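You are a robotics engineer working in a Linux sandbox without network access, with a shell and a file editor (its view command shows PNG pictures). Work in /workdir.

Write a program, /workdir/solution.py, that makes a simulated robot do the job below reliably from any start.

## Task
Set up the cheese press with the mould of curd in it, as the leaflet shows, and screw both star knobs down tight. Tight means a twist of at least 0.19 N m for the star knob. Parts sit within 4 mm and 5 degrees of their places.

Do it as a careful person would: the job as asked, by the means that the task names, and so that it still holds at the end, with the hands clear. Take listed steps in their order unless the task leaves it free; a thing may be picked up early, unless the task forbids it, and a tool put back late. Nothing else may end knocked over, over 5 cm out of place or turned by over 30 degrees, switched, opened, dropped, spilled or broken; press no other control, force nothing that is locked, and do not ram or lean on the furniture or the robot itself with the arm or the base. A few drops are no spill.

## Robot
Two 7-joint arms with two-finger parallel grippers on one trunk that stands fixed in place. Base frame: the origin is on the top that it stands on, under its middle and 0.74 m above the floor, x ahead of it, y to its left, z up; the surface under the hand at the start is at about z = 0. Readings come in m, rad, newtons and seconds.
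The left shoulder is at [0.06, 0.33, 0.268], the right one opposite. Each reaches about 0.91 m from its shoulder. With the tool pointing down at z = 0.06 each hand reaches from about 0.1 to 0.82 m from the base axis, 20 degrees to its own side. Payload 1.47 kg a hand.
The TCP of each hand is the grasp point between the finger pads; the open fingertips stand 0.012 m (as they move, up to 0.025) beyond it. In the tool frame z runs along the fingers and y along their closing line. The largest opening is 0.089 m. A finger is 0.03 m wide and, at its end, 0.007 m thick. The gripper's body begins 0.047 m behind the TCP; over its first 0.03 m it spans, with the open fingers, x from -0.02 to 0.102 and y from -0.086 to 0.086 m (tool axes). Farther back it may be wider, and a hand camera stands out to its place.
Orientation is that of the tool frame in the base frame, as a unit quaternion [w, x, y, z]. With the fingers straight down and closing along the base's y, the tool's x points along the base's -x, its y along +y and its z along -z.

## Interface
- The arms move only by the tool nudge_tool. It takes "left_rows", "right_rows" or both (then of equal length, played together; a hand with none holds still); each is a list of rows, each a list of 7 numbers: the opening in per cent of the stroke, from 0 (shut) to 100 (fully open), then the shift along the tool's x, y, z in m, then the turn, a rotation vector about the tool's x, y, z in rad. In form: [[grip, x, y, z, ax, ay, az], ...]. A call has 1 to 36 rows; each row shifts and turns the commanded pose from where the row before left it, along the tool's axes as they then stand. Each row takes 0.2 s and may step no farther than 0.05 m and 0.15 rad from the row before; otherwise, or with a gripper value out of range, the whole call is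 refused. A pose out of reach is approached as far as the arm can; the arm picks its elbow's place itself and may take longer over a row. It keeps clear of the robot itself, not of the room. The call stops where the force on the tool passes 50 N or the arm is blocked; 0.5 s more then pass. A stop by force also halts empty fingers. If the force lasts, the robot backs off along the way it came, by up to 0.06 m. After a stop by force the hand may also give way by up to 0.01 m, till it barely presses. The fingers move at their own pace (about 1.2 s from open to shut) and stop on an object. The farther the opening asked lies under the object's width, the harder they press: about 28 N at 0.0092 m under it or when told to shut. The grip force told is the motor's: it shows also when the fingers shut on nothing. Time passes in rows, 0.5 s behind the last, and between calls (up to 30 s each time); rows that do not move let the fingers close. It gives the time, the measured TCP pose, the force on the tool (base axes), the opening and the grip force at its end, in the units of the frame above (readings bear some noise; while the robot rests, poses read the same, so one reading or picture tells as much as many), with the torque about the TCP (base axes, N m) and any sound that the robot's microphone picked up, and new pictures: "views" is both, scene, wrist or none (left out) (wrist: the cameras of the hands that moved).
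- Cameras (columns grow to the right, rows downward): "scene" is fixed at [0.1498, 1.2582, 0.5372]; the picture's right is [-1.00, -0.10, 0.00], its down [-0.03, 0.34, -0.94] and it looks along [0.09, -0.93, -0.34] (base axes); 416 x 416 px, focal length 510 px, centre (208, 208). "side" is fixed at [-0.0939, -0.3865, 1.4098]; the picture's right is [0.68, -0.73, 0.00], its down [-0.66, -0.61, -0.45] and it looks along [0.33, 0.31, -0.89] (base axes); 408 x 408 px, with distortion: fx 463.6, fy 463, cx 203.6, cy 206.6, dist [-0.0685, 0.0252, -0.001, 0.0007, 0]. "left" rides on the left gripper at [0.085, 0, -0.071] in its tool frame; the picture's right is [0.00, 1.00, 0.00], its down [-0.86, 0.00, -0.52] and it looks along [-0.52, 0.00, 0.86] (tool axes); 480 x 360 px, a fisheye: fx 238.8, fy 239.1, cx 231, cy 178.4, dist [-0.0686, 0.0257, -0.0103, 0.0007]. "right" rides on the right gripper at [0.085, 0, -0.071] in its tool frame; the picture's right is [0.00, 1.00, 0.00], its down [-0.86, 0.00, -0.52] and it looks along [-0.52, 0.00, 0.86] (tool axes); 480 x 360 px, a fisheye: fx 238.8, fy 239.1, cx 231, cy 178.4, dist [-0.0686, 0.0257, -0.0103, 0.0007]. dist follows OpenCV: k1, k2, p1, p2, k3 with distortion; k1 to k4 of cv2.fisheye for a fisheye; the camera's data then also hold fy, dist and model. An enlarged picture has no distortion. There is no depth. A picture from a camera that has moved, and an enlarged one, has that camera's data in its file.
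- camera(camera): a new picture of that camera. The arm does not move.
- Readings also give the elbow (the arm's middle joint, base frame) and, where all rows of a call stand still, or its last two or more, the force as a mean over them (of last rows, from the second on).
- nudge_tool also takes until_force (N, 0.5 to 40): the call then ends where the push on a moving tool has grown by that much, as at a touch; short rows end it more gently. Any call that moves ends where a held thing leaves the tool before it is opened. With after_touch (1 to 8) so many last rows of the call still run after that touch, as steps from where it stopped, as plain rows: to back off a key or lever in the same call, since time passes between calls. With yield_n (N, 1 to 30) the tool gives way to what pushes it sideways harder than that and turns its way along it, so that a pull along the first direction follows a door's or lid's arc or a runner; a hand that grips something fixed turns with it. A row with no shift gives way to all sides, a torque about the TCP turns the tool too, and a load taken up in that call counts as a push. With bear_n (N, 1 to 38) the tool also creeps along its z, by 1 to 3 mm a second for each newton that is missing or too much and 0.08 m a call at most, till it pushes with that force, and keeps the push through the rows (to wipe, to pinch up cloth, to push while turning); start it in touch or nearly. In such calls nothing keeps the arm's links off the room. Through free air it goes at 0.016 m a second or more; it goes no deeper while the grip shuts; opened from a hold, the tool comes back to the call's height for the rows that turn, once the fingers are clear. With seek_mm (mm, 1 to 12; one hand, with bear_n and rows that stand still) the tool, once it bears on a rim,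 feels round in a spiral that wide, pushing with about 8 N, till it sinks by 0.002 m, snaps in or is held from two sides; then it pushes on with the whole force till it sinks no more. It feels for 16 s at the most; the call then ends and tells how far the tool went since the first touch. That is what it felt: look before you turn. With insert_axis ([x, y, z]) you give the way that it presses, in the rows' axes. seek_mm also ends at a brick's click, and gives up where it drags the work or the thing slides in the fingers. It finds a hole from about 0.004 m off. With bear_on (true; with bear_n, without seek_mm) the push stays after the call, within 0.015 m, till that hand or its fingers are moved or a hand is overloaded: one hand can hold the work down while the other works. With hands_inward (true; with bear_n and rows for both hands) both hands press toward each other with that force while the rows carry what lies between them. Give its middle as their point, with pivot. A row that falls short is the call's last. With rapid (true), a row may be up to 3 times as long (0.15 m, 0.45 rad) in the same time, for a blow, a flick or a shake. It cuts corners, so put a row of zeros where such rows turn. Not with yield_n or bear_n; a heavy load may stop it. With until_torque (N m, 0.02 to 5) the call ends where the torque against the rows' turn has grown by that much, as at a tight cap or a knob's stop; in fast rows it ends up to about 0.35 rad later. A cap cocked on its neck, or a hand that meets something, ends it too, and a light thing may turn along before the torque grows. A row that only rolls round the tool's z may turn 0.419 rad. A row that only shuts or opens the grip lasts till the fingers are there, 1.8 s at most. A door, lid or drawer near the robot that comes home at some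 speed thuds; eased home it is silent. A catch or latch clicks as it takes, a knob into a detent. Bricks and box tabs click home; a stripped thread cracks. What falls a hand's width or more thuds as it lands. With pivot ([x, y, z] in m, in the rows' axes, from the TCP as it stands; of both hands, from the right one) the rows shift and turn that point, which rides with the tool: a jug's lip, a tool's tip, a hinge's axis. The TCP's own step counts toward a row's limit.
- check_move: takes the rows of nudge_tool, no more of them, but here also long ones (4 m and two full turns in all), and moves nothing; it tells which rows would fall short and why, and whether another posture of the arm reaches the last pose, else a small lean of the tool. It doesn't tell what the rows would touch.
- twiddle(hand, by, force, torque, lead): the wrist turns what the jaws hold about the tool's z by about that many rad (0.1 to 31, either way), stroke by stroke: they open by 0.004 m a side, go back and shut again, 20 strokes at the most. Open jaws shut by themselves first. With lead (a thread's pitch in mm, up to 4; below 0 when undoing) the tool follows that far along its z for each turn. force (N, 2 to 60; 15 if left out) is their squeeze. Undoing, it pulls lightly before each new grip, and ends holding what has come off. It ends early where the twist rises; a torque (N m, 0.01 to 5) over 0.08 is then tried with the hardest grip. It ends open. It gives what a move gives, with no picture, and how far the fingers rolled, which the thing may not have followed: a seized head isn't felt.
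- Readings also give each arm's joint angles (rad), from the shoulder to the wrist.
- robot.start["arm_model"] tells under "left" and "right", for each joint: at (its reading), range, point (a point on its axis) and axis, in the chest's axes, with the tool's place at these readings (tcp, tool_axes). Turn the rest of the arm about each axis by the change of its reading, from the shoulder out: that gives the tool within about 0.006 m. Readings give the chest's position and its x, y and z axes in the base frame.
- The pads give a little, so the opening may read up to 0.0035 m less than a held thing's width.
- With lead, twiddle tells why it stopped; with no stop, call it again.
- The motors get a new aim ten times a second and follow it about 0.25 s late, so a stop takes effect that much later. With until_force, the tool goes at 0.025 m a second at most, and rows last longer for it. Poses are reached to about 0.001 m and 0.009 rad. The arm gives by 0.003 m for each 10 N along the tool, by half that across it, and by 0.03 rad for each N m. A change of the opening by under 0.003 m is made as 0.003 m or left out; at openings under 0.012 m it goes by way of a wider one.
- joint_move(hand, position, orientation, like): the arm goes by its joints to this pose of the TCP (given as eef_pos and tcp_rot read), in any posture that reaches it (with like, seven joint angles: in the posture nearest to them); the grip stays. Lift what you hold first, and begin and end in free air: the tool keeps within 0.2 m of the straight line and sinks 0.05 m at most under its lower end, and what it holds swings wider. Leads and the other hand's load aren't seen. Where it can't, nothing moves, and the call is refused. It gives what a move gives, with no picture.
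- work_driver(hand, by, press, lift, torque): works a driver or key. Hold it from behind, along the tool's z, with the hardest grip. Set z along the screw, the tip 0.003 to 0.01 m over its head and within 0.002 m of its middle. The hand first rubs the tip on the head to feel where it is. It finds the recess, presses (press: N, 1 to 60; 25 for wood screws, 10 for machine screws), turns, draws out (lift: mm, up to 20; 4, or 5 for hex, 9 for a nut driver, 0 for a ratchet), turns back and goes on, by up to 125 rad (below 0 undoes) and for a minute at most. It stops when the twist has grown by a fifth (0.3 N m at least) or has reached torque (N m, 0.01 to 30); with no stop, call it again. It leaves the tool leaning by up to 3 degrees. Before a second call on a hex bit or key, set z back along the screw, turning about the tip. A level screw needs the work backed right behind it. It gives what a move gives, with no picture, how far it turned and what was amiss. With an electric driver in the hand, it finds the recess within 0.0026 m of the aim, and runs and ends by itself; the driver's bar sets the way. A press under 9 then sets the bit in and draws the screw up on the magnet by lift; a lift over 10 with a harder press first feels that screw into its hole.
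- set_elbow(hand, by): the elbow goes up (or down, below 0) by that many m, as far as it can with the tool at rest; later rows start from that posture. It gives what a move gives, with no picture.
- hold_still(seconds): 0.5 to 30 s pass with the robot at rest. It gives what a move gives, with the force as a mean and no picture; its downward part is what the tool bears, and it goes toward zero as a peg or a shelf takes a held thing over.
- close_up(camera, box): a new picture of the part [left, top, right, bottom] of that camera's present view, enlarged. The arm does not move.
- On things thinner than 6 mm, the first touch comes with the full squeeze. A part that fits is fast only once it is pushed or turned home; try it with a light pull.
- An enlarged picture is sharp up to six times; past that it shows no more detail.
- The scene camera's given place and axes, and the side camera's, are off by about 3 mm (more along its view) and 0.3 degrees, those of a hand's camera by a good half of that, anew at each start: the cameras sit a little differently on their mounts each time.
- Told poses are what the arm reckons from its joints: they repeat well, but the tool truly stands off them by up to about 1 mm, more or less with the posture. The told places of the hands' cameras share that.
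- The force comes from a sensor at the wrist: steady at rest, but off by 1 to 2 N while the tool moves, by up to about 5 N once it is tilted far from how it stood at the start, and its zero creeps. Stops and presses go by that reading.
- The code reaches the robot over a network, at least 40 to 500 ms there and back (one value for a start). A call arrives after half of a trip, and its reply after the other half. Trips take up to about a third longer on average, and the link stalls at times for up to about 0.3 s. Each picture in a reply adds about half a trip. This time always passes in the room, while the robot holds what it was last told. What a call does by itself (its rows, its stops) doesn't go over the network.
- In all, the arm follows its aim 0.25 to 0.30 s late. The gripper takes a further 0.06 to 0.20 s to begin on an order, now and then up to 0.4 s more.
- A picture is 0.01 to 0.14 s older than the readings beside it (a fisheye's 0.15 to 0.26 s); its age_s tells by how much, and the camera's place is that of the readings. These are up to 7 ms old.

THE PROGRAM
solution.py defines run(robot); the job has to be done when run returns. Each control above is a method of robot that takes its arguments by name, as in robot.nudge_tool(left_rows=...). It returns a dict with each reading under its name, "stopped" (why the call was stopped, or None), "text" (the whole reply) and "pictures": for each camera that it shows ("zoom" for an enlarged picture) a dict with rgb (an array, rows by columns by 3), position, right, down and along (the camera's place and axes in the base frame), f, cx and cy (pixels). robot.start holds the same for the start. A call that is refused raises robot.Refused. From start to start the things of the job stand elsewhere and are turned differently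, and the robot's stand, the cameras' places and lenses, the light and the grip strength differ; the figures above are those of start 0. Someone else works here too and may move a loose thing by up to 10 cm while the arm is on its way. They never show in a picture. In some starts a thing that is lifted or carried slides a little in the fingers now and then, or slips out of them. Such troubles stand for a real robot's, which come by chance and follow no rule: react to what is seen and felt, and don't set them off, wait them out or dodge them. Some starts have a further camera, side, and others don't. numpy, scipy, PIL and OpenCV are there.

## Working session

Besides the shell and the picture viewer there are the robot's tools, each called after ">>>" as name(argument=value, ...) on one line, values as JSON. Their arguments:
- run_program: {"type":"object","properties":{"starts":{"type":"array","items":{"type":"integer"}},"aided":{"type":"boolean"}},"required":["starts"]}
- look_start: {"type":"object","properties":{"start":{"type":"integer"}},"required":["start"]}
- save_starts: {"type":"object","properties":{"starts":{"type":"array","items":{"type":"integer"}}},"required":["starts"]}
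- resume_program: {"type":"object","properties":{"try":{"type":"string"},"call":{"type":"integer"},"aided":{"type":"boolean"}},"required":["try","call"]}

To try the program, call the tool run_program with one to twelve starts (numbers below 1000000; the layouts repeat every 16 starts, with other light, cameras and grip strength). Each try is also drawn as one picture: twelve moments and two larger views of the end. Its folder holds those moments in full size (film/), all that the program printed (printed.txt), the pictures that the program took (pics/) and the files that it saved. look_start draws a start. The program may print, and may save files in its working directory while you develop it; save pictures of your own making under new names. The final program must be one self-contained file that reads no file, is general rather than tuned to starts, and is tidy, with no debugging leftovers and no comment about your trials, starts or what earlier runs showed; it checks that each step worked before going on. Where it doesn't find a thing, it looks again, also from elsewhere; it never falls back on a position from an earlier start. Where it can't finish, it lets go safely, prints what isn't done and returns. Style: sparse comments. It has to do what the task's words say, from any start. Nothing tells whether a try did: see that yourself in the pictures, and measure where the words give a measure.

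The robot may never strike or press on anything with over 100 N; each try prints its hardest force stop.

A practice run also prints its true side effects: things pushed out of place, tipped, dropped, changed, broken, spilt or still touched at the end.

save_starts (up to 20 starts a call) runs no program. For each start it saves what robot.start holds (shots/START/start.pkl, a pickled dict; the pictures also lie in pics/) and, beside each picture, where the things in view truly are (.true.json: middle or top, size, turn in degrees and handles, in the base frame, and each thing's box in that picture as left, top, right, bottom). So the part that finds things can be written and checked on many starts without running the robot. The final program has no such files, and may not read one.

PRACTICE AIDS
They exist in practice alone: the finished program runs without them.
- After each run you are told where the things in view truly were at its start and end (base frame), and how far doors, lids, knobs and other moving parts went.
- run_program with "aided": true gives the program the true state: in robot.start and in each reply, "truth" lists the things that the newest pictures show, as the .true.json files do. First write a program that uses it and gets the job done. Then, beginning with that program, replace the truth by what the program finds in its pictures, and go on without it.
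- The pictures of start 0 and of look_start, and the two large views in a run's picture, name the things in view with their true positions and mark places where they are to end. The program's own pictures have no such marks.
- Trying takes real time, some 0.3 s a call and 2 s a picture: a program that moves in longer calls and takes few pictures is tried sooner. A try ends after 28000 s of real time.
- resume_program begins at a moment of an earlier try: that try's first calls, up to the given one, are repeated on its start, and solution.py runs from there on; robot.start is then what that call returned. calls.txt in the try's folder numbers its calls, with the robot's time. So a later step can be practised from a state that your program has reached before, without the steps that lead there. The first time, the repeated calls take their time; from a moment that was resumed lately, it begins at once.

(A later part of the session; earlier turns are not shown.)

```bash
cd /workdir; cat dev/b_robot.py
```

```text
# ---------------------------------------------------------------- the room

@dataclass(eq=False)
class Part:
    kind: Kind
    pose: np.ndarray
    placed: bool = False

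    @property
    def upright(self):
        return self.pose[2, 2] > 0.9999

    @property
    def heights(self):
        return carry(self.pose, self.kind.rims[:, :3])[:, 2]

    def distance(self, points):
        """Level distance of points from a bound on the part's footprint."""
        flat = standing(carry(self.pose, self.kind.middle), 0, part_yaw(self.pose))
        return self.kind.distance(flat, points) - self.kind.height / 2 * np.sin(tilt(self.pose))


def distance_to(mask, cell):
    """Signed distance to the cells of a mask."""
    inside, outside = (cv2.distanceTransform(m.astype(np.uint8), cv2.DIST_L2, 5) for m in (mask, ~mask))
    return np.clip((outside - inside) * cell, -1, 1)


def off_the_feet(xy, margin):
    return np.all([np.linalg.norm(xy - foot, axis=-1) > size + margin for foot, size in FEET], 0)


class Room:
    """What stands in a hand's way. A wall is assumed wherever the table ends."""

    LOW, CELL, LEAFLET_TOP = (-0.6, -1.1), 0.005, 0.27

    def __init__(self):
        self.points = grid(self.LOW, (1.2, 1.1), self.CELL)
        self.bare = np.zeros(self.points.shape[:2], bool)
        self.parts = []
        self.to_wall = self.to_leaflet = None

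    def near(self, xy, radius):
        return np.linalg.norm(self.points[..., :2] - xy, axis=2) < radius

    def note(self, view):
        table = view.shows(self.points) & (view.painted(self.points, "table") > 0.5)
        self.bare |= cv2.morphologyEx(table.astype(np.uint8), cv2.MORPH_OPEN, np.ones((3, 3))) > 0
        for part in self.parts:
            self.bare |= part.distance(self.points) < 0.03
        _, labels, sizes, _ = cv2.connectedComponentsWithStats(self.bare.astype(np.uint8))
        top = np.argwhere(labels == 1 + sizes[1:, cv2.CC_STAT_AREA].argmax())[:, ::-1]
        hull = cv2.fillConvexPoly(np.zeros(self.bare.shape, np.uint8), cv2.convexHull(top.astype(np.int32)), 1) > 0
        home = self.near(SHOULDERS["left"], 0.3) | self.near(SHOULDERS["right"], 0.3) | self.near((0, 0), 0.3)
        covered = cv2.morphologyEx((hull & ~self.bare & ~home).astype(np.uint8), cv2.MORPH_OPEN, np.ones((15, 15)))
        self.to_wall, self.to_leaflet = distance_to(~hull & ~home, self.CELL), distance_to(covered > 0, self.CELL)

    def read(self, field, points):
        return remap(field, (points[..., :2] - self.LOW) / self.CELL)[..., 0]

    def walls(self, points):
        """Level distances of points from the wall and the leaflet, each with its height."""
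        return [(self.read(self.to_wall, points), 9), (self.read(self.to_leaflet, points), self.LEAFLET_TOP)]

    def crowding(self, balls, ignore=()):
        """A cost for how near balls (x, y, z, radius) come to things; 50 or more if they meet one."""
        balls = balls.reshape(-1, 4)
        gaps = [corner_distance(level, balls[:, 2] - top) for level, top in self.walls(balls)]
        gaps += [part.kind.depth(carry(np.linalg.inv(part.pose), balls[:, :3])) for part in self.parts if part not in ignore]
        gaps = (np.array(gaps) - balls[:, 3]).min(1)
        meets = (np.delete(gaps, 1) < 0).sum() + (balls[:, 2] < balls[:, 3] - 0.001).any()
        return 5 * (np.clip(1 - gaps / 0.025, 0, 3) ** 2).sum() + 50 * meets

    def headroom(self, balls, margin):
        """How far the balls of each pose have to be raised to pass over everything by margin."""
        reach, heights = balls[..., 3] + margin, np.zeros(balls.shape[:-1])
        for level, top in self.walls(balls) + [(part.distance(balls), part.heights.max()) for part in self.parts]:
            bulge = np.sqrt(np.maximum(reach ** 2 - np.maximum(level, 0) ** 2, 0))
            heights = np.maximum(heights, (level < reach) * (top + bulge))
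        return (np.maximum(heights, reach) - balls[..., 2]).max(-1)

    def vacant(self, xy, radius):
        """Whether a disc of the table is clear of the robot's feet and of all known parts."""
        return off_the_feet(xy, radius) and all(part.distance(xy) > radius for part in self.parts)

    def tops(self, below):
        """Height map of the parts that stand lower than below."""
        tops = np.zeros(self.bare.shape)
        for part in self.parts:
            if part.kind is not POST and part.upright and part.pose[2, 3] < below:
                level, hollow = part.distance(self.points) + part.kind.radius, part.kind.hollow or (-9, 0)
                for radius, _, top in part.kind.stack:
                    top = part.pose[2, 3] + np.where(level < hollow[0], hollow[1], top)
                    tops = np.maximum(tops, (level < radius - 0.001) * top)
        return tops.astype(np.float32)

    def dropped(self, kind, frames, below):
        """The poses let down till the part lies on the table or on something."""
        points, frames = carry(frames, kind.rims[::3, :3]), frames.copy()
        frames[:, 2, 3] += (self.read(self.tops(below), points) - points[..., 2]).max(1)
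        return frames


# ---------------------------------------------------------------- the hands

def fingertip(opening):
    """How far the fingertips stand beyond the TCP."""
    return np.sqrt(0.055 ** 2 - (opening / 2 - 0.009) ** 2) - 0.03


def gripper_balls(opening):
    tip, y = fingertip(opening), opening / 2
    half = [(x, y + 0.004, tip - 0.005, 0.005) for x in (-0.01, 0, 0.01)]
    half += [(x, y + 0.007, tip - 0.022, 0.009) for x in (-0.007, 0.007)]
    half += [(0, y + 0.014, tip - 0.045, 0.016), (0, y + 0.027, -0.06, 0.018),
             (0, 0.02, -0.082, 0.035), (-0.03, 0.018, -0.105, 0.026)]
    middle = [(0.09, 0, -0.08, 0.02), (0.055, 0, -0.11, 0.018)] + [(0, 0, z, 0.045) for z in (-0.14, -0.19, -WRIST)]
    return np.vstack([half, np.array(half) * (1, -1, 1, 1), middle])


def part_balls(kind):
    radius = kind.radius or kind.half[1]
    size = min(radius, 0.012)
    return np.array([(x + (radius - size) * np.cos(a), (radius - size) * np.sin(a), size, size)
                     for x in np.unique(np.linspace(-1, 1, 9) * (kind.half[0] - kind.half[1]))
                     for a in np.linspace(0, 2 * np.pi, 16 if radius > 0.03 else 6, endpoint=False)])


class Hand:
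    """One arm. aim is the commanded pose, which the rows of a call start from."""

    def __init__(self, robot, name, room):
        self.robot, self.name, self.room = robot, name, room
        self.shoulder = SHOULDERS[name]
        self.readings = dict(robot.start)
        self.aim, self.opening = self.tcp, STROKE
        self.mount, self.base = np.eye(4), None   # once calibrated, with the press base as this arm finds it
        self.lens = robot.start["pictures"][name]
        self.camera = np.linalg.inv(self.tcp) @ camera_pose(self.lens)
        self.overview = self.view(self.lens)
        self.load = self.held = None   # the kind of part in the fingers, and its pose in the tool frame

    def call(self, control, **arguments):
        self.readings.update(getattr(self.robot, control)(**arguments))
        return self.readings

    def read(self, key):
        return self.readings[f"{self.name}_{key}"]

    @property
    def tcp(self):
        return pose(self.read("eef_pos"), Rotation.from_quat(np.roll(self.read("tcp_rot"), -1)).as_matrix())

    @property
    def foot(self):
        """Height of the held part's foot."""
        return (self.tcp @ self.held)[2, 3]

    def hang(self, frame):
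        """How far the held part reaches under the TCP at this pose."""
        return frame[2, 3] - carry(frame @ self.held, self.load.rims[:, :3])[:, 2].min()

    def bringing(self, place):
        """The tool pose that puts the held part at place."""
        return place @ np.linalg.inv(self.held)

    def radius(self, frame):
        return np.linalg.norm(frame[:2, 3] - self.shoulder)

    def azimuth(self, frame):
        return bearing(frame[:2, 3] - self.shoulder)

    def roll(self, frame):
        """Angle of the camera from the direction away from the shoulder."""
        return wrap(tool_yaw(frame) - self.azimuth(frame))

    def station(self, radius, azimuth, z, roll=0.0):
        return hanging((*self.shoulder + radius * heading(azimuth), z), azimuth + roll)

    def spare(self, frame):
        """How far a pose lies within the arm's reach; below 0 if out of it."""
        wrist = frame @ pose((0, 0, -WRIST))
        stretch = np.hypot(self.radius(wrist) - 0.076, wrist[2, 3] - 0.268)
        other = min(np.linalg.norm(f[:2, 3] - self.shoulder * (1, -1)) for f in (frame, wrist))
        return min(0.635 - stretch, 1.5 * (self.radius(wrist) - 0.185), other - 0.22, ROLL_LIMIT - abs(self.roll(frame)))

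    def balls(self, poses, opening=None):
        """Gripper, load and forearm at these poses, as balls; with an opening, those of the empty hand."""
        shape = gripper_balls(opening or self.opening)
        if self.load and not opening:
            load = part_balls(self.load)
            shape = np.r_[shape, np.c_[carry(self.held, load[:, :3]), load[:, 3]]]
        balls = []
        for frame in poses:
            wrist, back = carry(frame, (0, 0, -WRIST)), np.r_[-heading(self.azimuth(frame)), 0]
            forearm = [(*wrist + 0.076 * back, 0.05), (*wrist + 0.15 * back + 0.03 * UP, 0.045)]
            balls.append(np.r_[np.c_[carry(frame, shape[:, :3]), shape[:, 3]], forearm])
        return np.array(balls)

    # -- moving

    def rows(self, poses):
        steps = [np.linalg.inv(a) @ b for a, b in zip([self.aim, *poses], poses)]
        return {f"{self.name}_rows": [[100 * self.opening / STROKE, *s[:3, 3].tolist(), *rotvec(s[:3, :3]).tolist()]
                                      for s in steps]}

    def reaches(self, poses):
        picks = np.unique(np.linspace(0, len(poses) - 1, 30).round().astype(int))
        try:
            return "every row" in self.robot.check_move(**self.rows([poses[i] for i in picks]))["text"]
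        except self.robot.Refused:
            return False

    def play(self, poses, **options):
        """Run through poses; returns why the hand stopped short, or None."""
        for first in range(0, len(poses), 36):
            part = poses[first:first + 36]
            stopped = self.call("nudge_tool", views="none", **self.rows(part), **options)["stopped"]
            tcp = self.tcp
            if stopped:
                path = [p for a, b in zip([self.aim, *part], part) for p in line(a, b, 0.0005, 0.01)]
                self.aim = min(path, key=lambda p: np.linalg.norm((p - tcp)[:3] * (0.1, 0.1, 0.1, 1)))
            else:
                self.aim = part[-1]
            if np.linalg.norm((tcp - self.aim)[:3] * (0.1, 0.1, 0.1, 1)) > 0.006:
                self.aim = tcp
                stopped = stopped or SHORT
            if stopped:
                return stopped
        return None

    def follow(self, poses, **options):
        if not poses:
            return
        stopped = self.play(poses, **options)
        if stopped == SHORT and np.linalg.norm((poses[-1] - self.aim)[:3] * (0.1, 0.1, 0.1, 1)) < 0.025:
            stopped = self.play(line(self.aim, poses[-1], 0.005, 0.05), **options)
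        if stopped:
            raise Trouble(f"the {self.name} hand stopped: {stopped}")
        self.aim = pose(0.3 * (self.tcp - self.aim)[:3, 3]) @ self.aim

    def go(self, goal, step=0.02):
        self.follow(line(self.aim, goal, step, 0.1) + [goal])

    def arc(self, start, end):
        """Poses that swing round the shoulder, so that the wrist stays within its range."""
        ends = np.array([(self.radius(f), self.azimuth(f), f[2, 3], self.roll(f)) for f in (start, end)])
        leans = np.array([rotvec(self.station(*e)[:3, :3].T @ f[:3, :3]) for e, f in zip(ends, (start, end))])
        r, a, z, roll = ends[1] - ends[0]
        count = 1 + int(max(np.hypot(r, a * ends[:, 0].max()) / (0.024 if self.load else 0.034),
                            (abs(a + roll) + np.linalg.norm(leans[1] - leans[0])) / 0.14))
        return [self.station(*(1 - t, t) @ ends) @ pose(axes=turn((1 - t, t) @ leans))
                for t in np.arange(1, count + 1) / count]

    def overpass(self, path, floor, margin):
        """The level path raised to floor and over all that is under it; None if a wall is in the way."""
        own = np.array([p[2, 3] for p in path])
        if self.load:
            floor = floor + np.array([self.hang(p) for p in path])
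        need = np.maximum(own + self.room.headroom(self.balls(path), margin), np.maximum(floor, min(own[0], own[-1])))
        need[[0, -1]] = np.maximum(need, own)[[0, -1]]
        rows = np.arange(len(path))
        z = (need - (0.06 if self.load else 0.02) * np.abs(rows - rows[:, None])).max(1)
        z = np.minimum(np.maximum.accumulate(z), np.maximum.accumulate(z[::-1])[::-1])
        over = [at_height(p, height) for p, height in zip(path, z)]
        if z.max() > 0.45 or min(map(self.spare, over[1:])) < min(0, self.spare(path[0]), self.spare(path[-1])) - 0.01:
            return None
        stops = [path[0], *over, path[-1]]
        return [p for a, b in zip(stops, stops[1:]) for p in line(a, b, 0.025 if self.load else 0.04, 0.145)]

    def route(self, goal):
        """A clear way to goal that keeps a load as low as it can; None if there is none."""
        start = self.aim
        roll = np.copysign(np.pi / 2, self.roll(start) + self.roll(goal))
        paths = [(self.arc(start, goal), 0)]
        for between in ([self.station(TUCKED, self.azimuth(f), 0.3, roll) for f in (start, goal)],
                        [self.station(0.34, self.azimuth(f), 0.3, self.roll(f)) for f in (start, goal)]):
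            stops = [start, *between, goal]
            paths.append(([p for a, b in zip(stops, stops[1:]) for p in self.arc(a, b)], 0.3))
        if self.load and apart(start, goal) > 0.1:
            for via in [pose((*0.14 * heading(tool_yaw(goal) + a), 0)) @ goal for a in np.arange(8) * np.pi / 4]:
                paths.append((self.arc(start, via) + line(via, goal, 0.02, 0.1), 0))
        if self.load:
            paths = [(path, floor) for path, floor in paths if all(
                self.load.distance(p @ self.held, foot) > size for p in path for foot, size in FEET)]
        for margin in (0.016, 0.004):
            for least in (0.045, 0.12, 0.24) if self.load else (0.16, 0.28):
                ways = [self.overpass([start, *path], max(floor, least), margin) for path, floor in paths]
                for way in sorted(filter(None, ways), key=lambda way: sum(p[2, 3] for p in way))[:2]:
                    if self.reaches(way):
                        return way
        return None

    def travel(self, *goals, guarded=0.0):
        """Go to the first goal that can be reached; within guarded of it the hand goes slowly and stops at a touch."""
        self.lift_elbow()
        poses = next(filter(None, map(self.route, goals)), None)
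        if poses is None:
            raise Trouble(f"the {self.name} hand finds no clear way")
        last = next((i for i, p in enumerate(poses) if apart(p, poses[-1]) < guarded), len(poses))
        self.follow(poses[:last])
        self.follow(poses[last:], until_force=8)

    def lift_elbow(self):
        aside = (self.read("elbow")[:2] - self.shoulder) @ heading(self.azimuth(self.aim) + np.pi / 2)
        if abs(aside) > 0.13:
            self.call("set_elbow", hand=self.name, by=0.2)

    def unwind(self, goal):
        """Go by the joints to a pose in free air, in the plain elbow-up posture."""
        side = SIDE[self.name]
        like = [-side * self.azimuth(goal), -0.5, 0, 1.9, 0, 1.4, side * self.roll(goal)]
        self.call("joint_move", hand=self.name, position=goal[:3, 3].tolist(), like=[float(q) for q in like],
                  orientation=np.roll(Rotation.from_matrix(goal[:3, :3]).as_quat(), 1).tolist())
        self.aim = self.tcp

    @property
    def contorted(self):
        angles = self.read("joint angles")
        return max(abs(angles[2]), abs(angles[4])) > 1.6

    def draw_in(self):
        """Raise the empty hand and bring it near its shoulder, whatever the arm's posture."""
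        self.play(line(self.aim, at_height(self.aim, max(0.38, self.aim[2, 3])), 0.04, 0.1))
        self.unwind(self.station(TUCKED, self.azimuth(self.aim), 0.38))

    def park(self):
        """Put the empty hand aside, with the arm in its plain posture."""
        self.opening = 0.03
        goal = self.station(TUCKED, SIDE[self.name] * 1.3, 0.34, np.copysign(np.pi / 2, self.roll(self.aim)))
        if self.contorted or apart(self.aim, goal) > 0.015:
            if self.route(goal) is None:
                self.draw_in()
            self.travel(goal)
            self.unwind(goal)

    def settle(self, goal):
        """Come to goal from a small turn away: the arm leaves very small steps out."""
        for sign in (1, -1, 1, -1, 1):
            away = goal @ pose((0, 0, -0.004), turn(sign * np.array((0.012, 0.012, 0.025))))
            self.follow(line(self.aim, away, 0.02, 0.1) + [goal, goal])
            shift, twist = (self.tcp - goal)[:3, 3], rotvec(self.tcp[:3, :3] @ goal[:3, :3].T)
            self.aim = pose(self.aim[:3, 3] + 0.3 * shift, turn(0.4 * twist) @ self.aim[:3, :3])
            if np.linalg.norm(shift[:2]) < 0.0006 and np.linalg.norm(twist) < 0.005:
                return

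    def twist(self, by, step, **options):
        """Roll the tool clockwise as seen from above; returns why it stopped short, or None."""
        count = int(abs(by) / step) + 1
        stopped = self.play([self.aim @ pose(axes=turn(UP * by * n / count)) for n in range(1, count + 1)], **options)
        if "bear_n" in options:
            self.aim = at_height(self.aim, self.tcp[2, 3] - 0.0003 * options["bear_n"])
        return stopped

    def feel(self, goal, step, force=4.0):
        """Move toward goal until something is touched; returns whether it was."""
        stopped = self.play(line(self.aim, goal, step, 0.05), until_force=force)
        if self.load:
            self.check_load()
        return bool(stopped)

    # -- gripping

    def fingers(self, opening):
        self.opening = float(np.clip(opening, 0, STROKE))
        self.play([self.aim] * 3)

    def holds(self, kind=None):
        width, wanted = self.read("grip_width"), (kind or self.load).width
        return max(0.0008, wanted - 0.005) < width < 1.1 * wanted + 0.005 and self.read("grasp_force") > 5

    def check_load(self):
        if not self.holds():
            raise Trouble(f"the {self.load.name} is not properly in the fingers")

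    def let_go(self):
        self.fingers(self.load.width + 0.008)
        self.load = None

    # -- looking

    def view(self, picture):
        """The camera is placed by the TCP's reading, so that sights and moves share one frame."""
        told = camera_pose(picture)
        told[:3, 3] += (self.tcp - told @ np.linalg.inv(self.camera))[:3, 3]
        return View(picture, told, self.mount)

    def picture(self):
        self.overview = self.view(self.call("camera", camera=self.name)["pictures"][self.name])
        return self.overview

    def close_up(self, kind, guess, margin, whole=False):
        wide = View(self.lens, self.tcp @ self.camera, self.mount)
        edges = carry(guess, (kind.rims if whole else kind.edges)[:, :3])
        corners = wide.pixels(edges[:, None] + margin * np.r_[np.eye(3), -np.eye(3)]).reshape(-1, 2)
        size = np.array(wide.rgb.shape[1::-1])
        side = int(np.clip(np.ptp(corners, axis=0).max() + 10, 80, size[1]))
        corner = np.clip((corners.min(0) + corners.max(0) - side) / 2, 0, size - side).astype(int).tolist()
        reply = self.call("close_up", camera=self.name, box=[*corner, corner[0] + side, corner[1] + side])
        view = self.view(reply["pictures"]["zoom"])
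        view.table_colour = self.overview.table_colour
        return view

    def sight(self, kind, guess, span, spin=0.1):
        """Measure an upright part near guess; returns its pose, the fit's share and the view."""
        view = self.close_up(kind, guess, span)
        spin = min(spin, kind.period / 2)
        return (*match(view, kind, guess, (span, span, 0, 0, 0, spin)), view)
```

```bash
cd /workdir; sed -n 1,330p dev/c_task.py
```

```text
# ---------------------------------------------------------------- the job

@dataclass(eq=False)
class Seat:
    """A part's place: its foot at height z, on the part of the seat named by on."""
    kind: Kind
    on: "Seat"
    z: float
    post: int = None       # the post that it goes over, if on just one
    part: Part = None
    done: bool = False

    @property
    def mouth(self):
        """Height at which the part's foot first meets the press."""
        return POST_TOP if self.post is not None or self.kind is BAR else self.on.z + self.on.kind.height

    def place(self, base):
        return base @ pose((0 if self.post is None else (2 * self.post - 1) * POST_X, 0, self.z))


def grip(kind, yaw, lean=0.0, side=1):
    """Tool pose in a part's frame; the lowest corner of a leaning pad stays above its foot."""
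    slope = abs(np.sin(lean))
    corner = max(kind.floor, kind.tips - PAD * slope)
    edge = min(PAD, (kind.tips + 0.002 - corner) / (slope + 1e-9))
    crossing = hanging(UP * (corner + edge * slope), yaw) @ pose((kind.offset[0], side * kind.offset[1], 0))
    return crossing @ pose(axes=turn((0, lean, 0))) @ pose((np.sign(lean) * (PAD - edge), 0, -fingertip(kind.width)))


def grips(part):
    """All ways to take a part, each with a cost for the work that it leaves."""
    kind = part.kind
    yaws = np.arange(0, 2 * np.pi - 0.01, kind.period or (np.pi / 3 if kind is DISH else np.pi / 12))
    leans = np.radians((0, -10, -20, -30, -38) + (() if part.upright else (10, 20, 30, 38)))
    ways = [(10 * (lean != 0) + 8 * abs(lean), grip(kind, yaw, lean, side))
            for yaw in yaws for lean in leans for side in ((1, -1) if kind.offset[1] else (1,))]
    if not part.upright and kind in (PUSHER, SPRING, WASHER, KNOB):
        room = carry(part.pose, UP * kind.waist)[2] - part.heights.min() - 0.0025
        for lean in np.radians(np.arange(-170, 190, 15)):
            for yaw in np.arange(12) * np.pi / 6 if kind is not KNOB else yaws:
                way = hanging(UP * kind.waist, yaw, lean)
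                x, y, z = (part.pose @ way)[2, :3]
                depth = min(0.01, (room - PAD * abs(x) - (kind.width / 2 + 0.016) * abs(y)) / max(-z, 0.1))
                if depth > -0.002:
                    ways.append((18 + 8 * abs(wrap(lean - upright_lean(lean))) - 300 * depth,
                                 backed(way, fingertip(kind.width) - depth)))
    return ways


def straight(way):
    return way[2, 2] < -0.9999


def upright_lean(lean):
    """The lean nearest to the given one at which the gripper stays off the table."""
    return np.clip(wrap(lean - LEANS.mean()) + LEANS.mean(), *LEANS)


def wide(kind):
    """Opening with which a part is approached."""
    return kind.width + (0.012 if kind is DISH else 0.018)


def backed(frame, by):
    return frame @ pose((0, 0, -by))


def hover(grasp):
    """The pose on the way to a grasp at which the fingers are still clear of all loose parts."""
    return backed(grasp, np.clip(0.12 - grasp[2, 3], 0.05, 0.1))


def next_spot(place, misses):
    """The likeliest pose near place for a part that has failed to go in at the missed poses."""
    shifts = grid((-0.004, -0.004), (0.0041, 0.0041), 0.0002).reshape(-1, 3)
    gaps = np.linalg.norm(shifts[:, None, :2] - [(miss - place)[:2, 3] for miss in misses], axis=2)
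    odds = np.log(1.1 - np.exp(-(gaps / 0.001) ** 2)).sum(1) - (np.linalg.norm(shifts, axis=1) / 0.002) ** 2
    return pose(shifts[odds.argmax()]) @ place


class Job:
    def __init__(self, robot):
        self.robot, self.room = robot, Room()
        self.hands = [Hand(robot, name, self.room) for name in SIDE]
        self.base, self.posts = None, []
        self.last_seen = np.zeros(3)
        dish = Seat(DISH, Seat(BASE, None, 0.0), 0.03)
        mould = Seat(MOULD, dish, 0.034)
        follower = Seat(FOLLOWER, mould, 0.084)
        pusher = Seat(PUSHER, follower, 0.098)
        bar = Seat(BAR, pusher, 0.15)
        springs = [Seat(SPRING, bar, 0.168, post) for post in (0, 1)]
        washers = [Seat(WASHER, spring, 0.204, spring.post) for spring in springs]
        knobs = [Seat(KNOB, washer, 0.213, washer.post) for washer in washers]
        self.seats = [dish, mould, follower, pusher, bar, *springs, *washers, *knobs]

    def use(self, hand):
        for other in self.hands:
            if other is not hand or hand.contorted:
                other.park()
        return hand

    # -- finding things

    def missing(self):
        return [kind for kind, count in STOCK.items() if sum(p.kind is kind for p in self.room.parts) < count]

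    def scan(self, hand, least=0.5):
        """Look for missing parts that stand on the table, from where the hand is."""
        view, guesses = hand.picture(), []
        for score, kind, guess in [c for kind in self.missing() for c in candidates(view, kind)]:
            if score > least and np.linalg.norm(guess[:2, 3] - view.eye[:2]) < 0.4 and self.room.vacant(guess[:2, 3], 0):
                guess, share = match(view, kind, guess, (0.02, 0.02, 0, 0, 0, min(0.1, kind.period)))
                guesses.append((score * share, kind, guess))
        for merit, kind, guess in sorted(guesses, key=lambda g: -g[0]):
            if merit > 0.6 * least and kind in self.missing() and self.room.vacant(guess[:2, 3], 0.008):
                found, share, close = hand.sight(kind, guess, 0.012, np.pi / 6 if kind is KNOB else 0.05)
                if share > 0.65 and close.shows(carry(found, UP * kind.height)):
                    if kind is DISH:
                        found = standing(found[:2, 3], 0, lug_bearing(close, found))
                    self.room.parts.append(Part(kind, found))
                    if kind is BASE:
                        self.base, self.room.parts[-1].placed = self.room.parts[-1], True
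                        self.posts = [Part(POST, found @ pose((x, 0, 0)), True) for x in (-POST_X, POST_X)]
                        self.room.parts += self.posts
        self.room.note(view)

    def tour(self, stations, first):
        """Bring each hand in turn to each of the stations that it can reach, and yield it there."""
        for hand in sorted(self.hands, key=lambda hand: hand is not first):
            for radius, azimuth in stations:
                self.use(hand).opening = STROKE
                poses = hand.route(hand.station(radius, SIDE[hand.name] * azimuth, 0.34))
                if poses:
                    hand.follow(poses)
                    yield hand

    def survey(self):
        for hand in self.hands:
            self.room.note(hand.overview)
            hand.go(at_height(hand.aim, max(0.38, hand.aim[2, 3])), 0.04)
        for hand in self.hands:
            hand.draw_in()
            self.room.note(hand.picture())
        for hand in self.tour(STATIONS, self.hands[1]):
            self.scan(hand)
        for hand in self.tour(MORE_STATIONS, self.hands[0]) if self.missing() else ():
            self.scan(hand, 0.35)
            if not self.missing():
                break
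        if self.missing():
            raise Trouble("not found: " + ", ".join(kind.name for kind in self.missing()))

    def look_at(self, point, hands, unlike=None):
        """Bring one of the hands to where it sees point, from another side than the eye unlike; returns it."""
        looks = []
        for hand in hands:
            for yaw in np.arange(12) * np.pi / 6:
                for back in (-0.05, 0.02, 0.09):
                    goal = hanging((*point[:2], 0.3), yaw) @ pose((back, 0, 0))
                    eye = (goal @ hand.camera)[:3, 3]
                    if hand.spare(goal) > 0.02 and View(hand.lens, goal @ hand.camera, hand.mount).shows(point):
                        sight = np.linspace(point, eye, 60)[4:]
                        hidden = sum((p.kind.depth(carry(np.linalg.inv(p.pose), sight)) < 0.004).any() for p in self.room.parts)
                        baseline = 0 if unlike is None else min(0.2, np.linalg.norm(eye - unlike))
                        looks.append((self.room.crowding(hand.balls([goal], STROKE)) + 3 * hidden - 30 * baseline
                                      + 4 * apart(goal, hand.aim) + 0.3 * abs(hand.roll(goal)), hand, goal))
        for _, hand, goal in sorted(looks, key=lambda look: look[0])[:5]:
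            self.use(hand).opening = STROKE
            poses = hand.route(goal)
            if poses:
                hand.follow(poses)
                return hand
        return None

    def strew(self, kind, places):
        """Poses in which a part may have come to rest at these places."""
        return np.concatenate([self.room.dropped(kind, tumbled(kind, some), below)
                               for some, below in ((places, 0.14), (places[::5], 9))])

    def leads(self, view, seat):
        """The likeliest poses of the seat's part in a wide picture, away from known parts of its kind."""
        kind = seat.kind
        middles = view.eye + CHANCE.uniform(-0.35, 0.35, (150000, 3))
        middles[:, 2] = self.room.read(self.room.tops(0.14), middles) + min(kind.waist, 0.025)
        odds = (1.001 - view.painted(middles, "table")) * (0.03 + view.painted(middles, kind.paint))
        odds *= view.shows(middles) * (self.room.read(self.room.to_wall, middles) > -0.02) * off_the_feet(middles[:, :2], 0)
        odds *= np.exp(-np.linalg.norm((middles - self.last_seen)[:, :2], axis=1) / 0.2)
        known = [part for part in self.room.parts if part.kind is kind]
        for part in known:
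            odds *= part.distance(middles) > 0.004
        rises = np.arange(0, seat.mouth - seat.z + 0.001, 0.002)
        seeds = np.concatenate([self.strew(kind, CHANCE.choice(middles, 16000, p=odds / odds.sum())),
                                [raised(seat.place(self.base.pose), rise) for rise in rises]])
        known, leads = [part.pose for part in known], []
        for frame in breed([view], kind, seeds, kind.blur, kind.blur / 3)[0]:
            rays = carry(np.array([frame, *known, *leads]), kind.middle[None])[:, 0] - view.eye
            rays /= np.linalg.norm(rays, axis=1, keepdims=True)
            if (np.linalg.norm(rays[1:] - rays[0], axis=1) > 2.5 * min(kind.extent, 0.03)).all():
                leads.append(frame)
        return leads[:3]

    def probe(self, hand, seat):
        """Look for the seat's part in any pose, from where the hand is and then from another side."""
        kind, coarse, leads = seat.kind, seat.kind.blur, []
        self.room.note(hand.picture())
        for frame in self.leads(hand.overview, seat):
            middle, close = carry(frame, kind.middle), hand.close_up(kind, frame, 0.015, True)
            seeds = np.concatenate([self.strew(kind, middle + CHANCE.normal(0, coarse, (4000, 3))), [frame]])
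            frames, merits = breed([close], kind, seeds, coarse, coarse / 5, 12)
            leads.append((merits[0], middle, close, frames))
        for merit, _, close, frames in sorted(leads, key=lambda lead: -lead[0])[:2]:
            middle = carry(frames[0], kind.middle)
            if merit > 0.35 and self.look_at(middle, [hand], close.eye):
                views = [close, hand.close_up(kind, frames[0], 0.025, True)]
                ray = (middle - close.eye) * np.linspace(-0.1, 0.1, 21)[:, None]
                seeds = [pose(shift) @ frame for frame in frames for shift in ray]
                seeds = np.concatenate([self.strew(kind, middle + CHANCE.normal(0, coarse, (4000, 3))), seeds])
                frames, merits = breed(views, kind, seeds, coarse, 0.0005, 12)
                shares = [agreement(view, kind, frames[:1], 0, 1)[1][0] for view in views]
                if min(shares) > 0.35 and merits[0] > 0.33:
                    return self.come_to_rest(views, kind, frames[0])
        return None

    def come_to_rest(self, views, kind, found):
        """Correct a fitted pose by how the part has to lie, unless it may lean on something."""
        if kind.reversible and found[2, 2] < 0:
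            found = found @ about_middle(kind, turn([(np.pi, 0, 0)]), 0)[0]
        rest = min((self.room.dropped(kind, rested(kind, found)[None], below)[0] for below in (0.02, 0.14, 9)),
                   key=lambda rest: abs(carry(rest - found, kind.middle)[2]))
        frames, merits = breed(views, kind, rest[None], 0.003, 0.0005, level=True)
        free = np.mean([agreement(view, kind, found[None], 0.00025)[0] for view in views])
        alone = self.room.vacant(carry(found, kind.middle)[:2], np.hypot(kind.extent, kind.height / 2) + 0.005)
        found = frames[0] if alone or merits[0] > 0.75 * free else found
        if found[2, 2] > 0.9999:
            return standing(found[:2, 3], found[2, 3], part_yaw(found))
        return found if kind.period else found @ standing((0, 0), 0, bearing(-found[2]))

    def hunt(self, seat):
        """Find a part that has been dropped or moved, however it lies."""
        def hands():
            yield self.look_at(self.last_seen, self.hands)
            yield self.look_at(carry(self.base.pose, UP * 0.1), self.hands)
            yield from self.tour(STATIONS + MORE_STATIONS, self.hands[int(self.last_seen[1] < 0)])

        kind = seat.kind
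        found = next((f for f in (self.probe(hand, seat) for hand in hands() if hand) if f is not None), None)
        if found is None:
            raise Trouble(f"the {kind.name} is nowhere to be seen")
        part, place = Part(kind, found), seat.place(self.base.pose)
        pushed = [p for p in self.room.parts if p.kind is kind and not p.placed and apart(p.pose, found) < 1.5 * kind.radius]
        self.room.parts = [p for p in self.room.parts if p not in pushed] + [part]
        self.room.note(self.hands[0].overview)
        if kind is not KNOB and part.upright and apart(found, place) < 0.004 and abs(found[2, 3] - seat.z) < 0.004:
            part.pose, part.placed, seat.part, seat.done = at_height(found, seat.z), True, part, True

    def calibrate(self, hand):
        """Find how the camera sits on the hand and where the press stands, from several views of a post's end."""
        post = min(self.posts, key=lambda p: hand.radius(p.pose))
        self.use(hand).opening = 0.03
        rays, eyes, guess = [], [], post.pose
        for roll, back, height in CALIBRATION_VIEWS:
            goal = hanging(carry(post.pose, UP * (POST_TOP + height)), hand.azimuth(post.pose) + roll) @ pose((-back, 0, 0))
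            poses = hand.route(goal) if hand.spare(goal) > 0 else None
            if poses:
                hand.follow(poses + [goal])
                found, share, view = hand.sight(POST, guess, 0.01)
                if share > 0.45:
                    guess = found
                    rays.append(view.local(carry(found, UP * POST_TOP)))
                    eyes.append(view.told)
        if len(rays) < 4:
            raise Trouble("the post is not seen from enough sides")

        def misses(x):
            mount, top = pose(x[:3], turn(x[3:6])), (*x[6:], POST_TOP)
            seen = np.array([carry(np.linalg.inv(eye @ mount), top) for eye in eyes])
            off = seen[:, :2] - np.array(rays)[:, :2] * (seen[:, 2] / np.array(rays)[:, 2])[:, None]
            return np.r_[off.ravel() / 0.00015, x[:3] / 0.003, x[3:6] / 0.006]

        x = least_squares(misses, np.r_[np.zeros(6), guess[:2, 3]], loss="soft_l1", x_scale=0.001).x
        hand.mount, shift = pose(x[:3], turn(x[3:6])), pose((*x[6:] - post.pose[:2, 3], 0))
        for part in (self.base, *self.posts):
            part.pose = shift @ part.pose
        hand.base = self.base.pose

    # -- taking

    def grasps(self, hand, part):
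        """Ways for a hand to take a part, as (cost, grip), the best first."""
        ways = []
        for work, way in grips(part):
            grasp = part.pose @ way
            spare = min(hand.spare(grasp), hand.spare(hover(grasp))) if grasp[2, 2] < -0.3 else -1
            if spare > 0:
                balls = hand.balls([backed(grasp, d) for d in (0, 0.02, 0.04, 0.07, 0.12)], wide(part.kind) + 0.004)
                crowding = self.room.crowding(balls, [part])
                if crowding < 50:
                    ways.append((work + crowding + 30 * max(0, 0.06 - spare) + 0.1 * abs(hand.roll(grasp)), way))
        return sorted(ways, key=lambda way: way[0])

    def reach_for(self, hand, part, ways):
        """Bring a hand over a part in the first of these ways that it can; returns that way, or None."""
        self.use(hand).opening = wide(part.kind)
        hand.lift_elbow()
        for _, way in ways[:8]:
            grasp = part.pose @ way
            poses = hand.route(hover(grasp))
            if poses and hand.reaches(poses + [grasp]):
                hand.follow(poses)
                return way
        return None

    def take(self, hand, part, way):
        kind = part.kind
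        self.last_seen = part.pose[:3, 3]
        self.room.parts.remove(part)
        if part.upright:
            found, share, view = hand.sight(kind, part.pose, 0.012, np.pi / 6 if kind is KNOB else 0.06)
            if share < 0.6:
                raise Trouble(f"the {kind.name} has moved")
            part.pose = found
            if kind is DISH:
                part.pose = found @ standing((0, 0), 0, wrap(lug_bearing(view, found) - part_yaw(found), np.pi / 3))
        grasp = part.pose @ way
        hand.settle(backed(grasp, 0.008 + (kind.height - kind.tips if part.upright else min(kind.extent, 0.03))))
        if hand.feel(grasp, 0.004):
```

```bash
cd /workdir; sed -n 330,640p dev/c_task.py
```

```text
        if hand.feel(grasp, 0.004):
            raise Trouble(f"the fingers meet something at the {kind.name}")

        hand.fingers(0 if kind.width < 0.012 else kind.width - 0.012)
        hand.load, hand.held = kind, np.linalg.inv(hand.tcp) @ part.pose
        hand.held[1, 3] = np.linalg.inv(way)[1, 3]
        hand.check_load()
        hand.go(raised(hand.aim, 0.015), 0.003)
        hand.check_load()

    def set_down(self, hand, taker):
        """Stand the held part, as upright as can be, on a free spot from which taker can lift it straight."""
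        kind, start = hand.load, hand.aim @ hand.held

        def standing_at(xy, yaw):
            goal = hanging((0, 0, 0), yaw, upright_lean(np.arctan2(hand.held[0, 2], -hand.held[2, 2])))
            return pose((*xy - carry(goal @ hand.held, kind.middle)[:2], hand.hang(goal))) @ goal

        spots = []
        for xy in grid((0.15, -0.6), (0.6, 0.6), 0.03)[..., :2].reshape(-1, 2):
            spot = standing(xy)
            if (min(h.radius(spot) for h in self.hands) > 0.26 and taker.radius(spot) < 0.52
                    and self.room.vacant(xy, kind.extent + 0.035)):
                for roll in (hand.roll(hand.aim), 0, -1.2, 1.2):
                    goal = standing_at(xy, hand.azimuth(spot) + roll)
                    if min(hand.spare(goal), hand.spare(hover(goal))) > 0.04:
                        detour = 3 * apart(spot, start) + 0.3 * abs(roll - hand.roll(hand.aim)) + 2 * abs(roll) * (tilt(goal) > 0.7)
                        spots.append((self.room.crowding(hand.balls([goal, hover(goal)])) + detour, xy, tool_yaw(goal)))
        for _, xy, yaw in sorted(spots, key=lambda s: s[0])[:40]:
            goal = standing_at(xy, yaw)
            ways = self.grasps(taker, Part(kind, standing(xy, 0, part_yaw(goal @ hand.held))))
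            poses = hand.route(raised(goal, 0.04)) if ways and straight(ways[0][1]) else None
            if poses and hand.reaches(poses + [goal, hover(goal)]):
                break
        else:
            raise Trouble(f"there is no room to set the {kind.name} down")
        hand.follow(poses)
        if (goal @ hand.held)[2, 2] > 0.8:
            self.inspect(hand)
        goal = standing_at(xy, yaw)
        hand.settle(raised(goal, 0.008))
        hand.feel(raised(goal, -0.006), 0.001, 3.0)
        left = hand.tcp @ hand.held
        hand.let_go()
        self.last_seen = left[:3, 3]
        hand.go(backed(hand.aim, 0.06), 0.008)
        if left[2, 2] > 0.9:
            self.room.parts.append(Part(kind, standing(xy, 0, part_yaw(left))))

    def fetch(self, seat):
        """Returns a hand that holds the seat's part upright and can bring it there; None if it is there already."""
        place = seat.place(self.base.pose)
        able = [hand for hand in self.hands if hand.radius(place) < 0.6]

        def cost(plan):
            hand, part, ways = plan
            return (ways[0][0] + 12 * (hand not in able) + 20 * (hand.radius(part.pose) > 0.62)
                    + 3 * hand.radius(place) + 3 * hand.radius(part.pose))

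        for _ in range(5):
            while seat.kind in self.missing():
                self.hunt(seat)
            if seat.done:
                return None
            plans = [(hand, part, self.grasps(hand, part)) for hand in self.hands
                     for part in self.room.parts if part.kind is seat.kind and not part.placed]
            for hand, part, ways in sorted((plan for plan in plans if plan[2]), key=cost):
                if hand.base is None:
                    self.calibrate(hand)
                way = self.reach_for(hand, part, ways)
                if way is not None:
                    break
            else:
                raise Trouble(f"the {seat.kind.name} is out of reach")
            self.take(hand, part, way)
            if straight(way) and (part.upright or seat.kind in (DISH, MOULD, FOLLOWER, BAR)) and hand in able:
                return hand
            self.set_down(hand, hand if hand in able else able[0])
        raise Trouble(f"the {seat.kind.name} cannot be taken upright")

    # -- placing

    def inspect(self, hand):
        """Measure how the part lies in the fingers: it may have slid or swung between the pads."""
        hand.check_load()
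        kind = hand.load
        view = hand.close_up(kind, raised(hand.tcp @ hand.held, -0.004), 0.01)
        tool = view.told @ np.linalg.inv(hand.camera)
        sag, spin = 0.03 * bool(kind.offset[1]), 0.015 * any(kind.half)
        found, share = match(view, kind, tool @ hand.held, (0.001, 0.001, 0.001, sag, 0.02, spin), tool)
        for drop in (0.0, 0.008, 0.016, 0.024):
            guess = raised(tool @ hand.held, -drop)
            slid, better = match(view, kind, guess, (0.005, 0.001, 0.005, sag, 0.15, spin), tool)
            if better > share + 0.08:
                found, share = slid, better
        if share > 0.35:
            hand.held = np.linalg.inv(tool) @ found
        return share > 0.35

    def approach(self, hand, seat):
        """Choose the held part's turn, bring it near the press, and return its pose in place."""
        kind, place = seat.kind, seat.place(hand.base)
        posts = self.posts if kind is BAR else [] if seat.post is None else [self.posts[seat.post]]
        turned = -tool_yaw(np.linalg.inv(hand.held))

        def target(yaw):
            return standing(place[:2, 3], seat.z, yaw + turned)

        def vantages(yaw):
            if not posts:
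                return [hand.bringing(at_height(target(yaw), seat.mouth + 0.02))]
            aside = pose((-0.06, 0.055 * (kind is BAR), 0))
            return [hanging((*post.pose[:2, 3], POST_TOP + 0.028 + hand.held[2, 3]), yaw) @ aside for post in posts]

        def cost(yaw):
            goal, looks = hand.bringing(target(yaw)), vantages(yaw)
            spare = min(hand.spare(p) for p in [goal, at_height(goal, looks[0][2, 3]), *looks])
            stack = [p for p in self.room.parts if p.placed and (p.kind is not POST or p in posts)]
            crowding = self.room.crowding(hand.balls([goal, raised(goal, 0.04), raised(goal, 0.08), *looks]), stack)
            start = 2.4 if kind is KNOB else 0
            return (crowding + 100 * (spare < 0) + 30 * max(0, 0.06 - spare) + 0.3 * abs(hand.roll(goal) - start)
                    - 10 * self.base.distance(looks[0][:3, 3]))

        yaw = min(part_yaw(place) + np.arange(0, 2 * np.pi - 0.01, np.pi if any(kind.offset) else np.pi / 12), key=cost)
        for vantage, post in zip(vantages(yaw), posts or [None]):
            hand.travel(vantage, guarded=0 if post else 0.1)
            if post:
                found, share, _ = hand.sight(POST, post.pose, 0.006)
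                if share < 0.5:
                    raise Trouble("the post is not seen in its place")
                post.pose = found
        if not self.inspect(hand):
            raise Trouble(f"the {kind.name} is not seen in the fingers")
        place = target(yaw)
        if posts:
            across = bearing(posts[-1].pose[:, 3] - posts[0].pose[:, 3])
            swing = wrap(across - part_yaw(place), np.pi) if kind is BAR else 0
            place = standing(np.mean([post.pose[:2, 3] for post in posts], 0), seat.z, part_yaw(place) + swing)
        return place

    def insert(self, hand, seat, place):
        """Lower the held part into its place; where it catches on a rim, lift it and try beside that spot."""
        hand.go(at_height(hand.bringing(place), hand.aim[2, 3]))
        hand.settle(hand.bringing(at_height(place, seat.mouth + 0.003)))
        aim, rim = place, np.inf
        for _ in range(24):
            if hand.feel(hand.bringing(raised(aim, -0.001)), 0.001) and hand.foot > seat.z + 0.002:
                self.inspect(hand)
            foot = hand.foot
            if foot < seat.z + 0.002:
                return aim
            if foot < rim - 0.003:
                rim, centre, misses = foot, aim, []
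            misses += [aim, hand.tcp @ hand.held]
            aim = next_spot(centre, misses)
            hand.go(raised(hand.aim, 0.005), 0.003)
            hand.go(hand.bringing(at_height(aim, foot + 0.002)))
        raise Trouble(f"the {seat.kind.name} does not go into its place")

    def fit(self, hand, seat):
        kind = seat.kind
        place = (self.start_thread if kind is KNOB else self.insert)(hand, seat, self.approach(hand, seat))
        part, self.last_seen = Part(kind, place, True), place[:3, 3]
        hand.let_go()
        if kind is not KNOB:
            hand.go(backed(hand.aim, 0.07), 0.008)
            found, share, _ = hand.sight(kind, place, 0.006, 0.03)
            if share < 0.5 or apart(found, place) > 0.004:
                raise Trouble(f"the {kind.name} is not seen in its place")
        self.room.parts.append(part)
        seat.part, seat.done = part, kind is not KNOB

    # -- screwing

    def start_thread(self, hand, seat, place):
        """Set the knob on its post, turn it on, and try with a light pull that the thread has taken."""
        hand.go(at_height(hand.bringing(place), hand.aim[2, 3]))
        aim, misses = place, []
        for _ in range(5):
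            hand.settle(hand.bringing(at_height(aim, POST_TOP + 0.003)))
            if not hand.feel(hand.bringing(at_height(aim, POST_TOP - 0.004)), 0.001, 3.0):
                raise Trouble("the knob does not meet its post")
            hand.held = np.linalg.inv(hand.tcp) @ at_height(hand.tcp @ hand.held, POST_TOP)
            start = hand.roll(hand.aim)
            hand.twist(min(5.0, start + 2.5), 0.14, bear_n=3, until_torque=0.15)
            threaded = hand.tcp
            if hand.feel(raised(hand.aim, 0.005), 0.0007, 3.0):
                hand.play([threaded] * 2)
                return standing(place[:2, 3], (threaded @ hand.held)[2, 3], part_yaw(threaded @ hand.held))
            misses += [aim, threaded @ hand.held]
            aim = next_spot(place, misses)
            hand.go(raised(hand.aim, 0.01))
            hand.twist(hand.roll(hand.aim) - start, 0.3)
            self.inspect(hand)
        raise Trouble("the knob's thread does not take")

    def over(self, hand, knob):
        """The grasp of a threaded knob from which a stroke begins."""
        grasps = [knob.pose @ grip(KNOB, yaw) for yaw in np.arange(6) * KNOB.period]
        return min(grasps, key=lambda grasp: abs(hand.roll(grasp) - SWEEP / 2))

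    def return_to(self, knob):
        """Bring a hand's open fingers round a threaded knob; returns that hand."""
        hand = self.use(min(self.hands, key=lambda hand: hand.radius(knob.pose) + (hand.base is None)))
        hand.opening = wide(KNOB)
        hand.travel(raised(self.over(hand, knob), 0.06))
        found, share, _ = hand.sight(KNOB, knob.pose, 0.004, np.pi / 6)
        if share < 0.4:
            raise Trouble("the knob is not seen on its post")
        knob.pose = standing(knob.pose[:2, 3], knob.pose[2, 3], part_yaw(found))
        hand.settle(raised(self.over(hand, knob), 0.03))
        if hand.feel(self.over(hand, knob), 0.004):
            raise Trouble("the fingers meet something at the knob")
        return hand

    def tighten(self, hand, zero):
        """Turn on in small steps, reading the twist at rest; returns whether the knob is tight."""
        for _ in range(16):
            hand.twist(0.035, 0.04)
            if hand.read("torque")[2] - zero > TIGHT:
                return True
        return False

    def screw(self, hand, seat):
        """Turn a threaded knob down, stroke by stroke, till it is tight."""
        knob = seat.part
        for _ in range(14):
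            hand.opening = wide(KNOB)
            hand.play([hand.aim])
            hand.twist(hand.roll(hand.aim) - hand.roll(self.over(hand, knob)), 0.41)
            hand.go(raised(self.over(hand, knob), -PITCH / 3))
            zero, start = hand.read("torque")[2], hand.roll(hand.tcp)
            hand.fingers(KNOB.width - 0.012)
            if not hand.holds(KNOB):
                raise Trouble("the knob is not properly in the fingers")
            seat.done = bool(hand.twist(SWEEP, 0.3, until_torque=0.12)) and self.tighten(hand, zero)
            turned = start - hand.roll(hand.tcp)
            knob.pose = knob.pose @ standing((0, 0), -PITCH * turned / (2 * np.pi), -turned)
            if seat.done:
                hand.fingers(wide(KNOB))
                hand.go(backed(hand.aim, 0.07), 0.008)
                return
        raise Trouble("the knob does not come tight")

    # -- the whole

    def recover(self):
        """Empty the hands and lift them clear."""
        for hand in self.hands:
            hand.play([hand.aim])
            if hand.load and not hand.holds():
                self.last_seen = at_height(hand.aim @ hand.held, 0.02)[:3, 3]
                hand.let_go()
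            elif not hand.load and hand.read("grasp_force") > 5:
                hand.fingers(hand.read("grip_width") + 0.012)
            over_press = self.base and self.base.distance(hand.aim[:3, 3]) < 0.03
            rise = (0.24 if over_press else 0.06) - hand.aim[2, 3] + (hand.hang(hand.aim) if hand.load else 0.03)
            if rise > 0:
                hand.play(line(hand.aim, raised(hand.aim, rise), 0.004, 0.1), until_force=15)
            if hand.load:
                hand.check_load()
                self.set_down(hand, hand)

    def persist(self, step, *arguments):
        """Try a step; after each mishap tidy up and try it again."""
        for attempt in range(ATTEMPTS):
            try:
                if attempt:
                    self.recover()
                return step(*arguments)
            except (Trouble, self.robot.Refused) as trouble:
                print("Mishap:", trouble)
        raise Trouble("too many mishaps")

    def complete(self, seat):
        hand = None if seat.part else self.fetch(seat)
        if hand:
            self.fit(hand, seat)
        if not seat.done:
            self.screw(hand or self.return_to(seat.part), seat)

    def withdraw(self):
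        for hand in self.hands:
            if hand.load:
                hand.play(line(hand.aim, at_height(hand.aim, 0), 0.002, 0.1), until_force=3)
                hand.let_go()
                hand.go(backed(hand.aim, 0.06), 0.008)
            hand.park()

    def run(self):
        try:
            self.persist(self.survey)
            for seat in self.seats:
                self.persist(self.complete, seat)
            print("The press is set up and both knobs are tight.")
        except Trouble:
            print("Not done:", ", ".join(seat.kind.name for seat in self.seats if not seat.done))
        try:
            self.persist(self.withdraw)
        except Trouble:
            print("The hands could not be drawn in.")


def run(robot):
    Job(robot).run()
```

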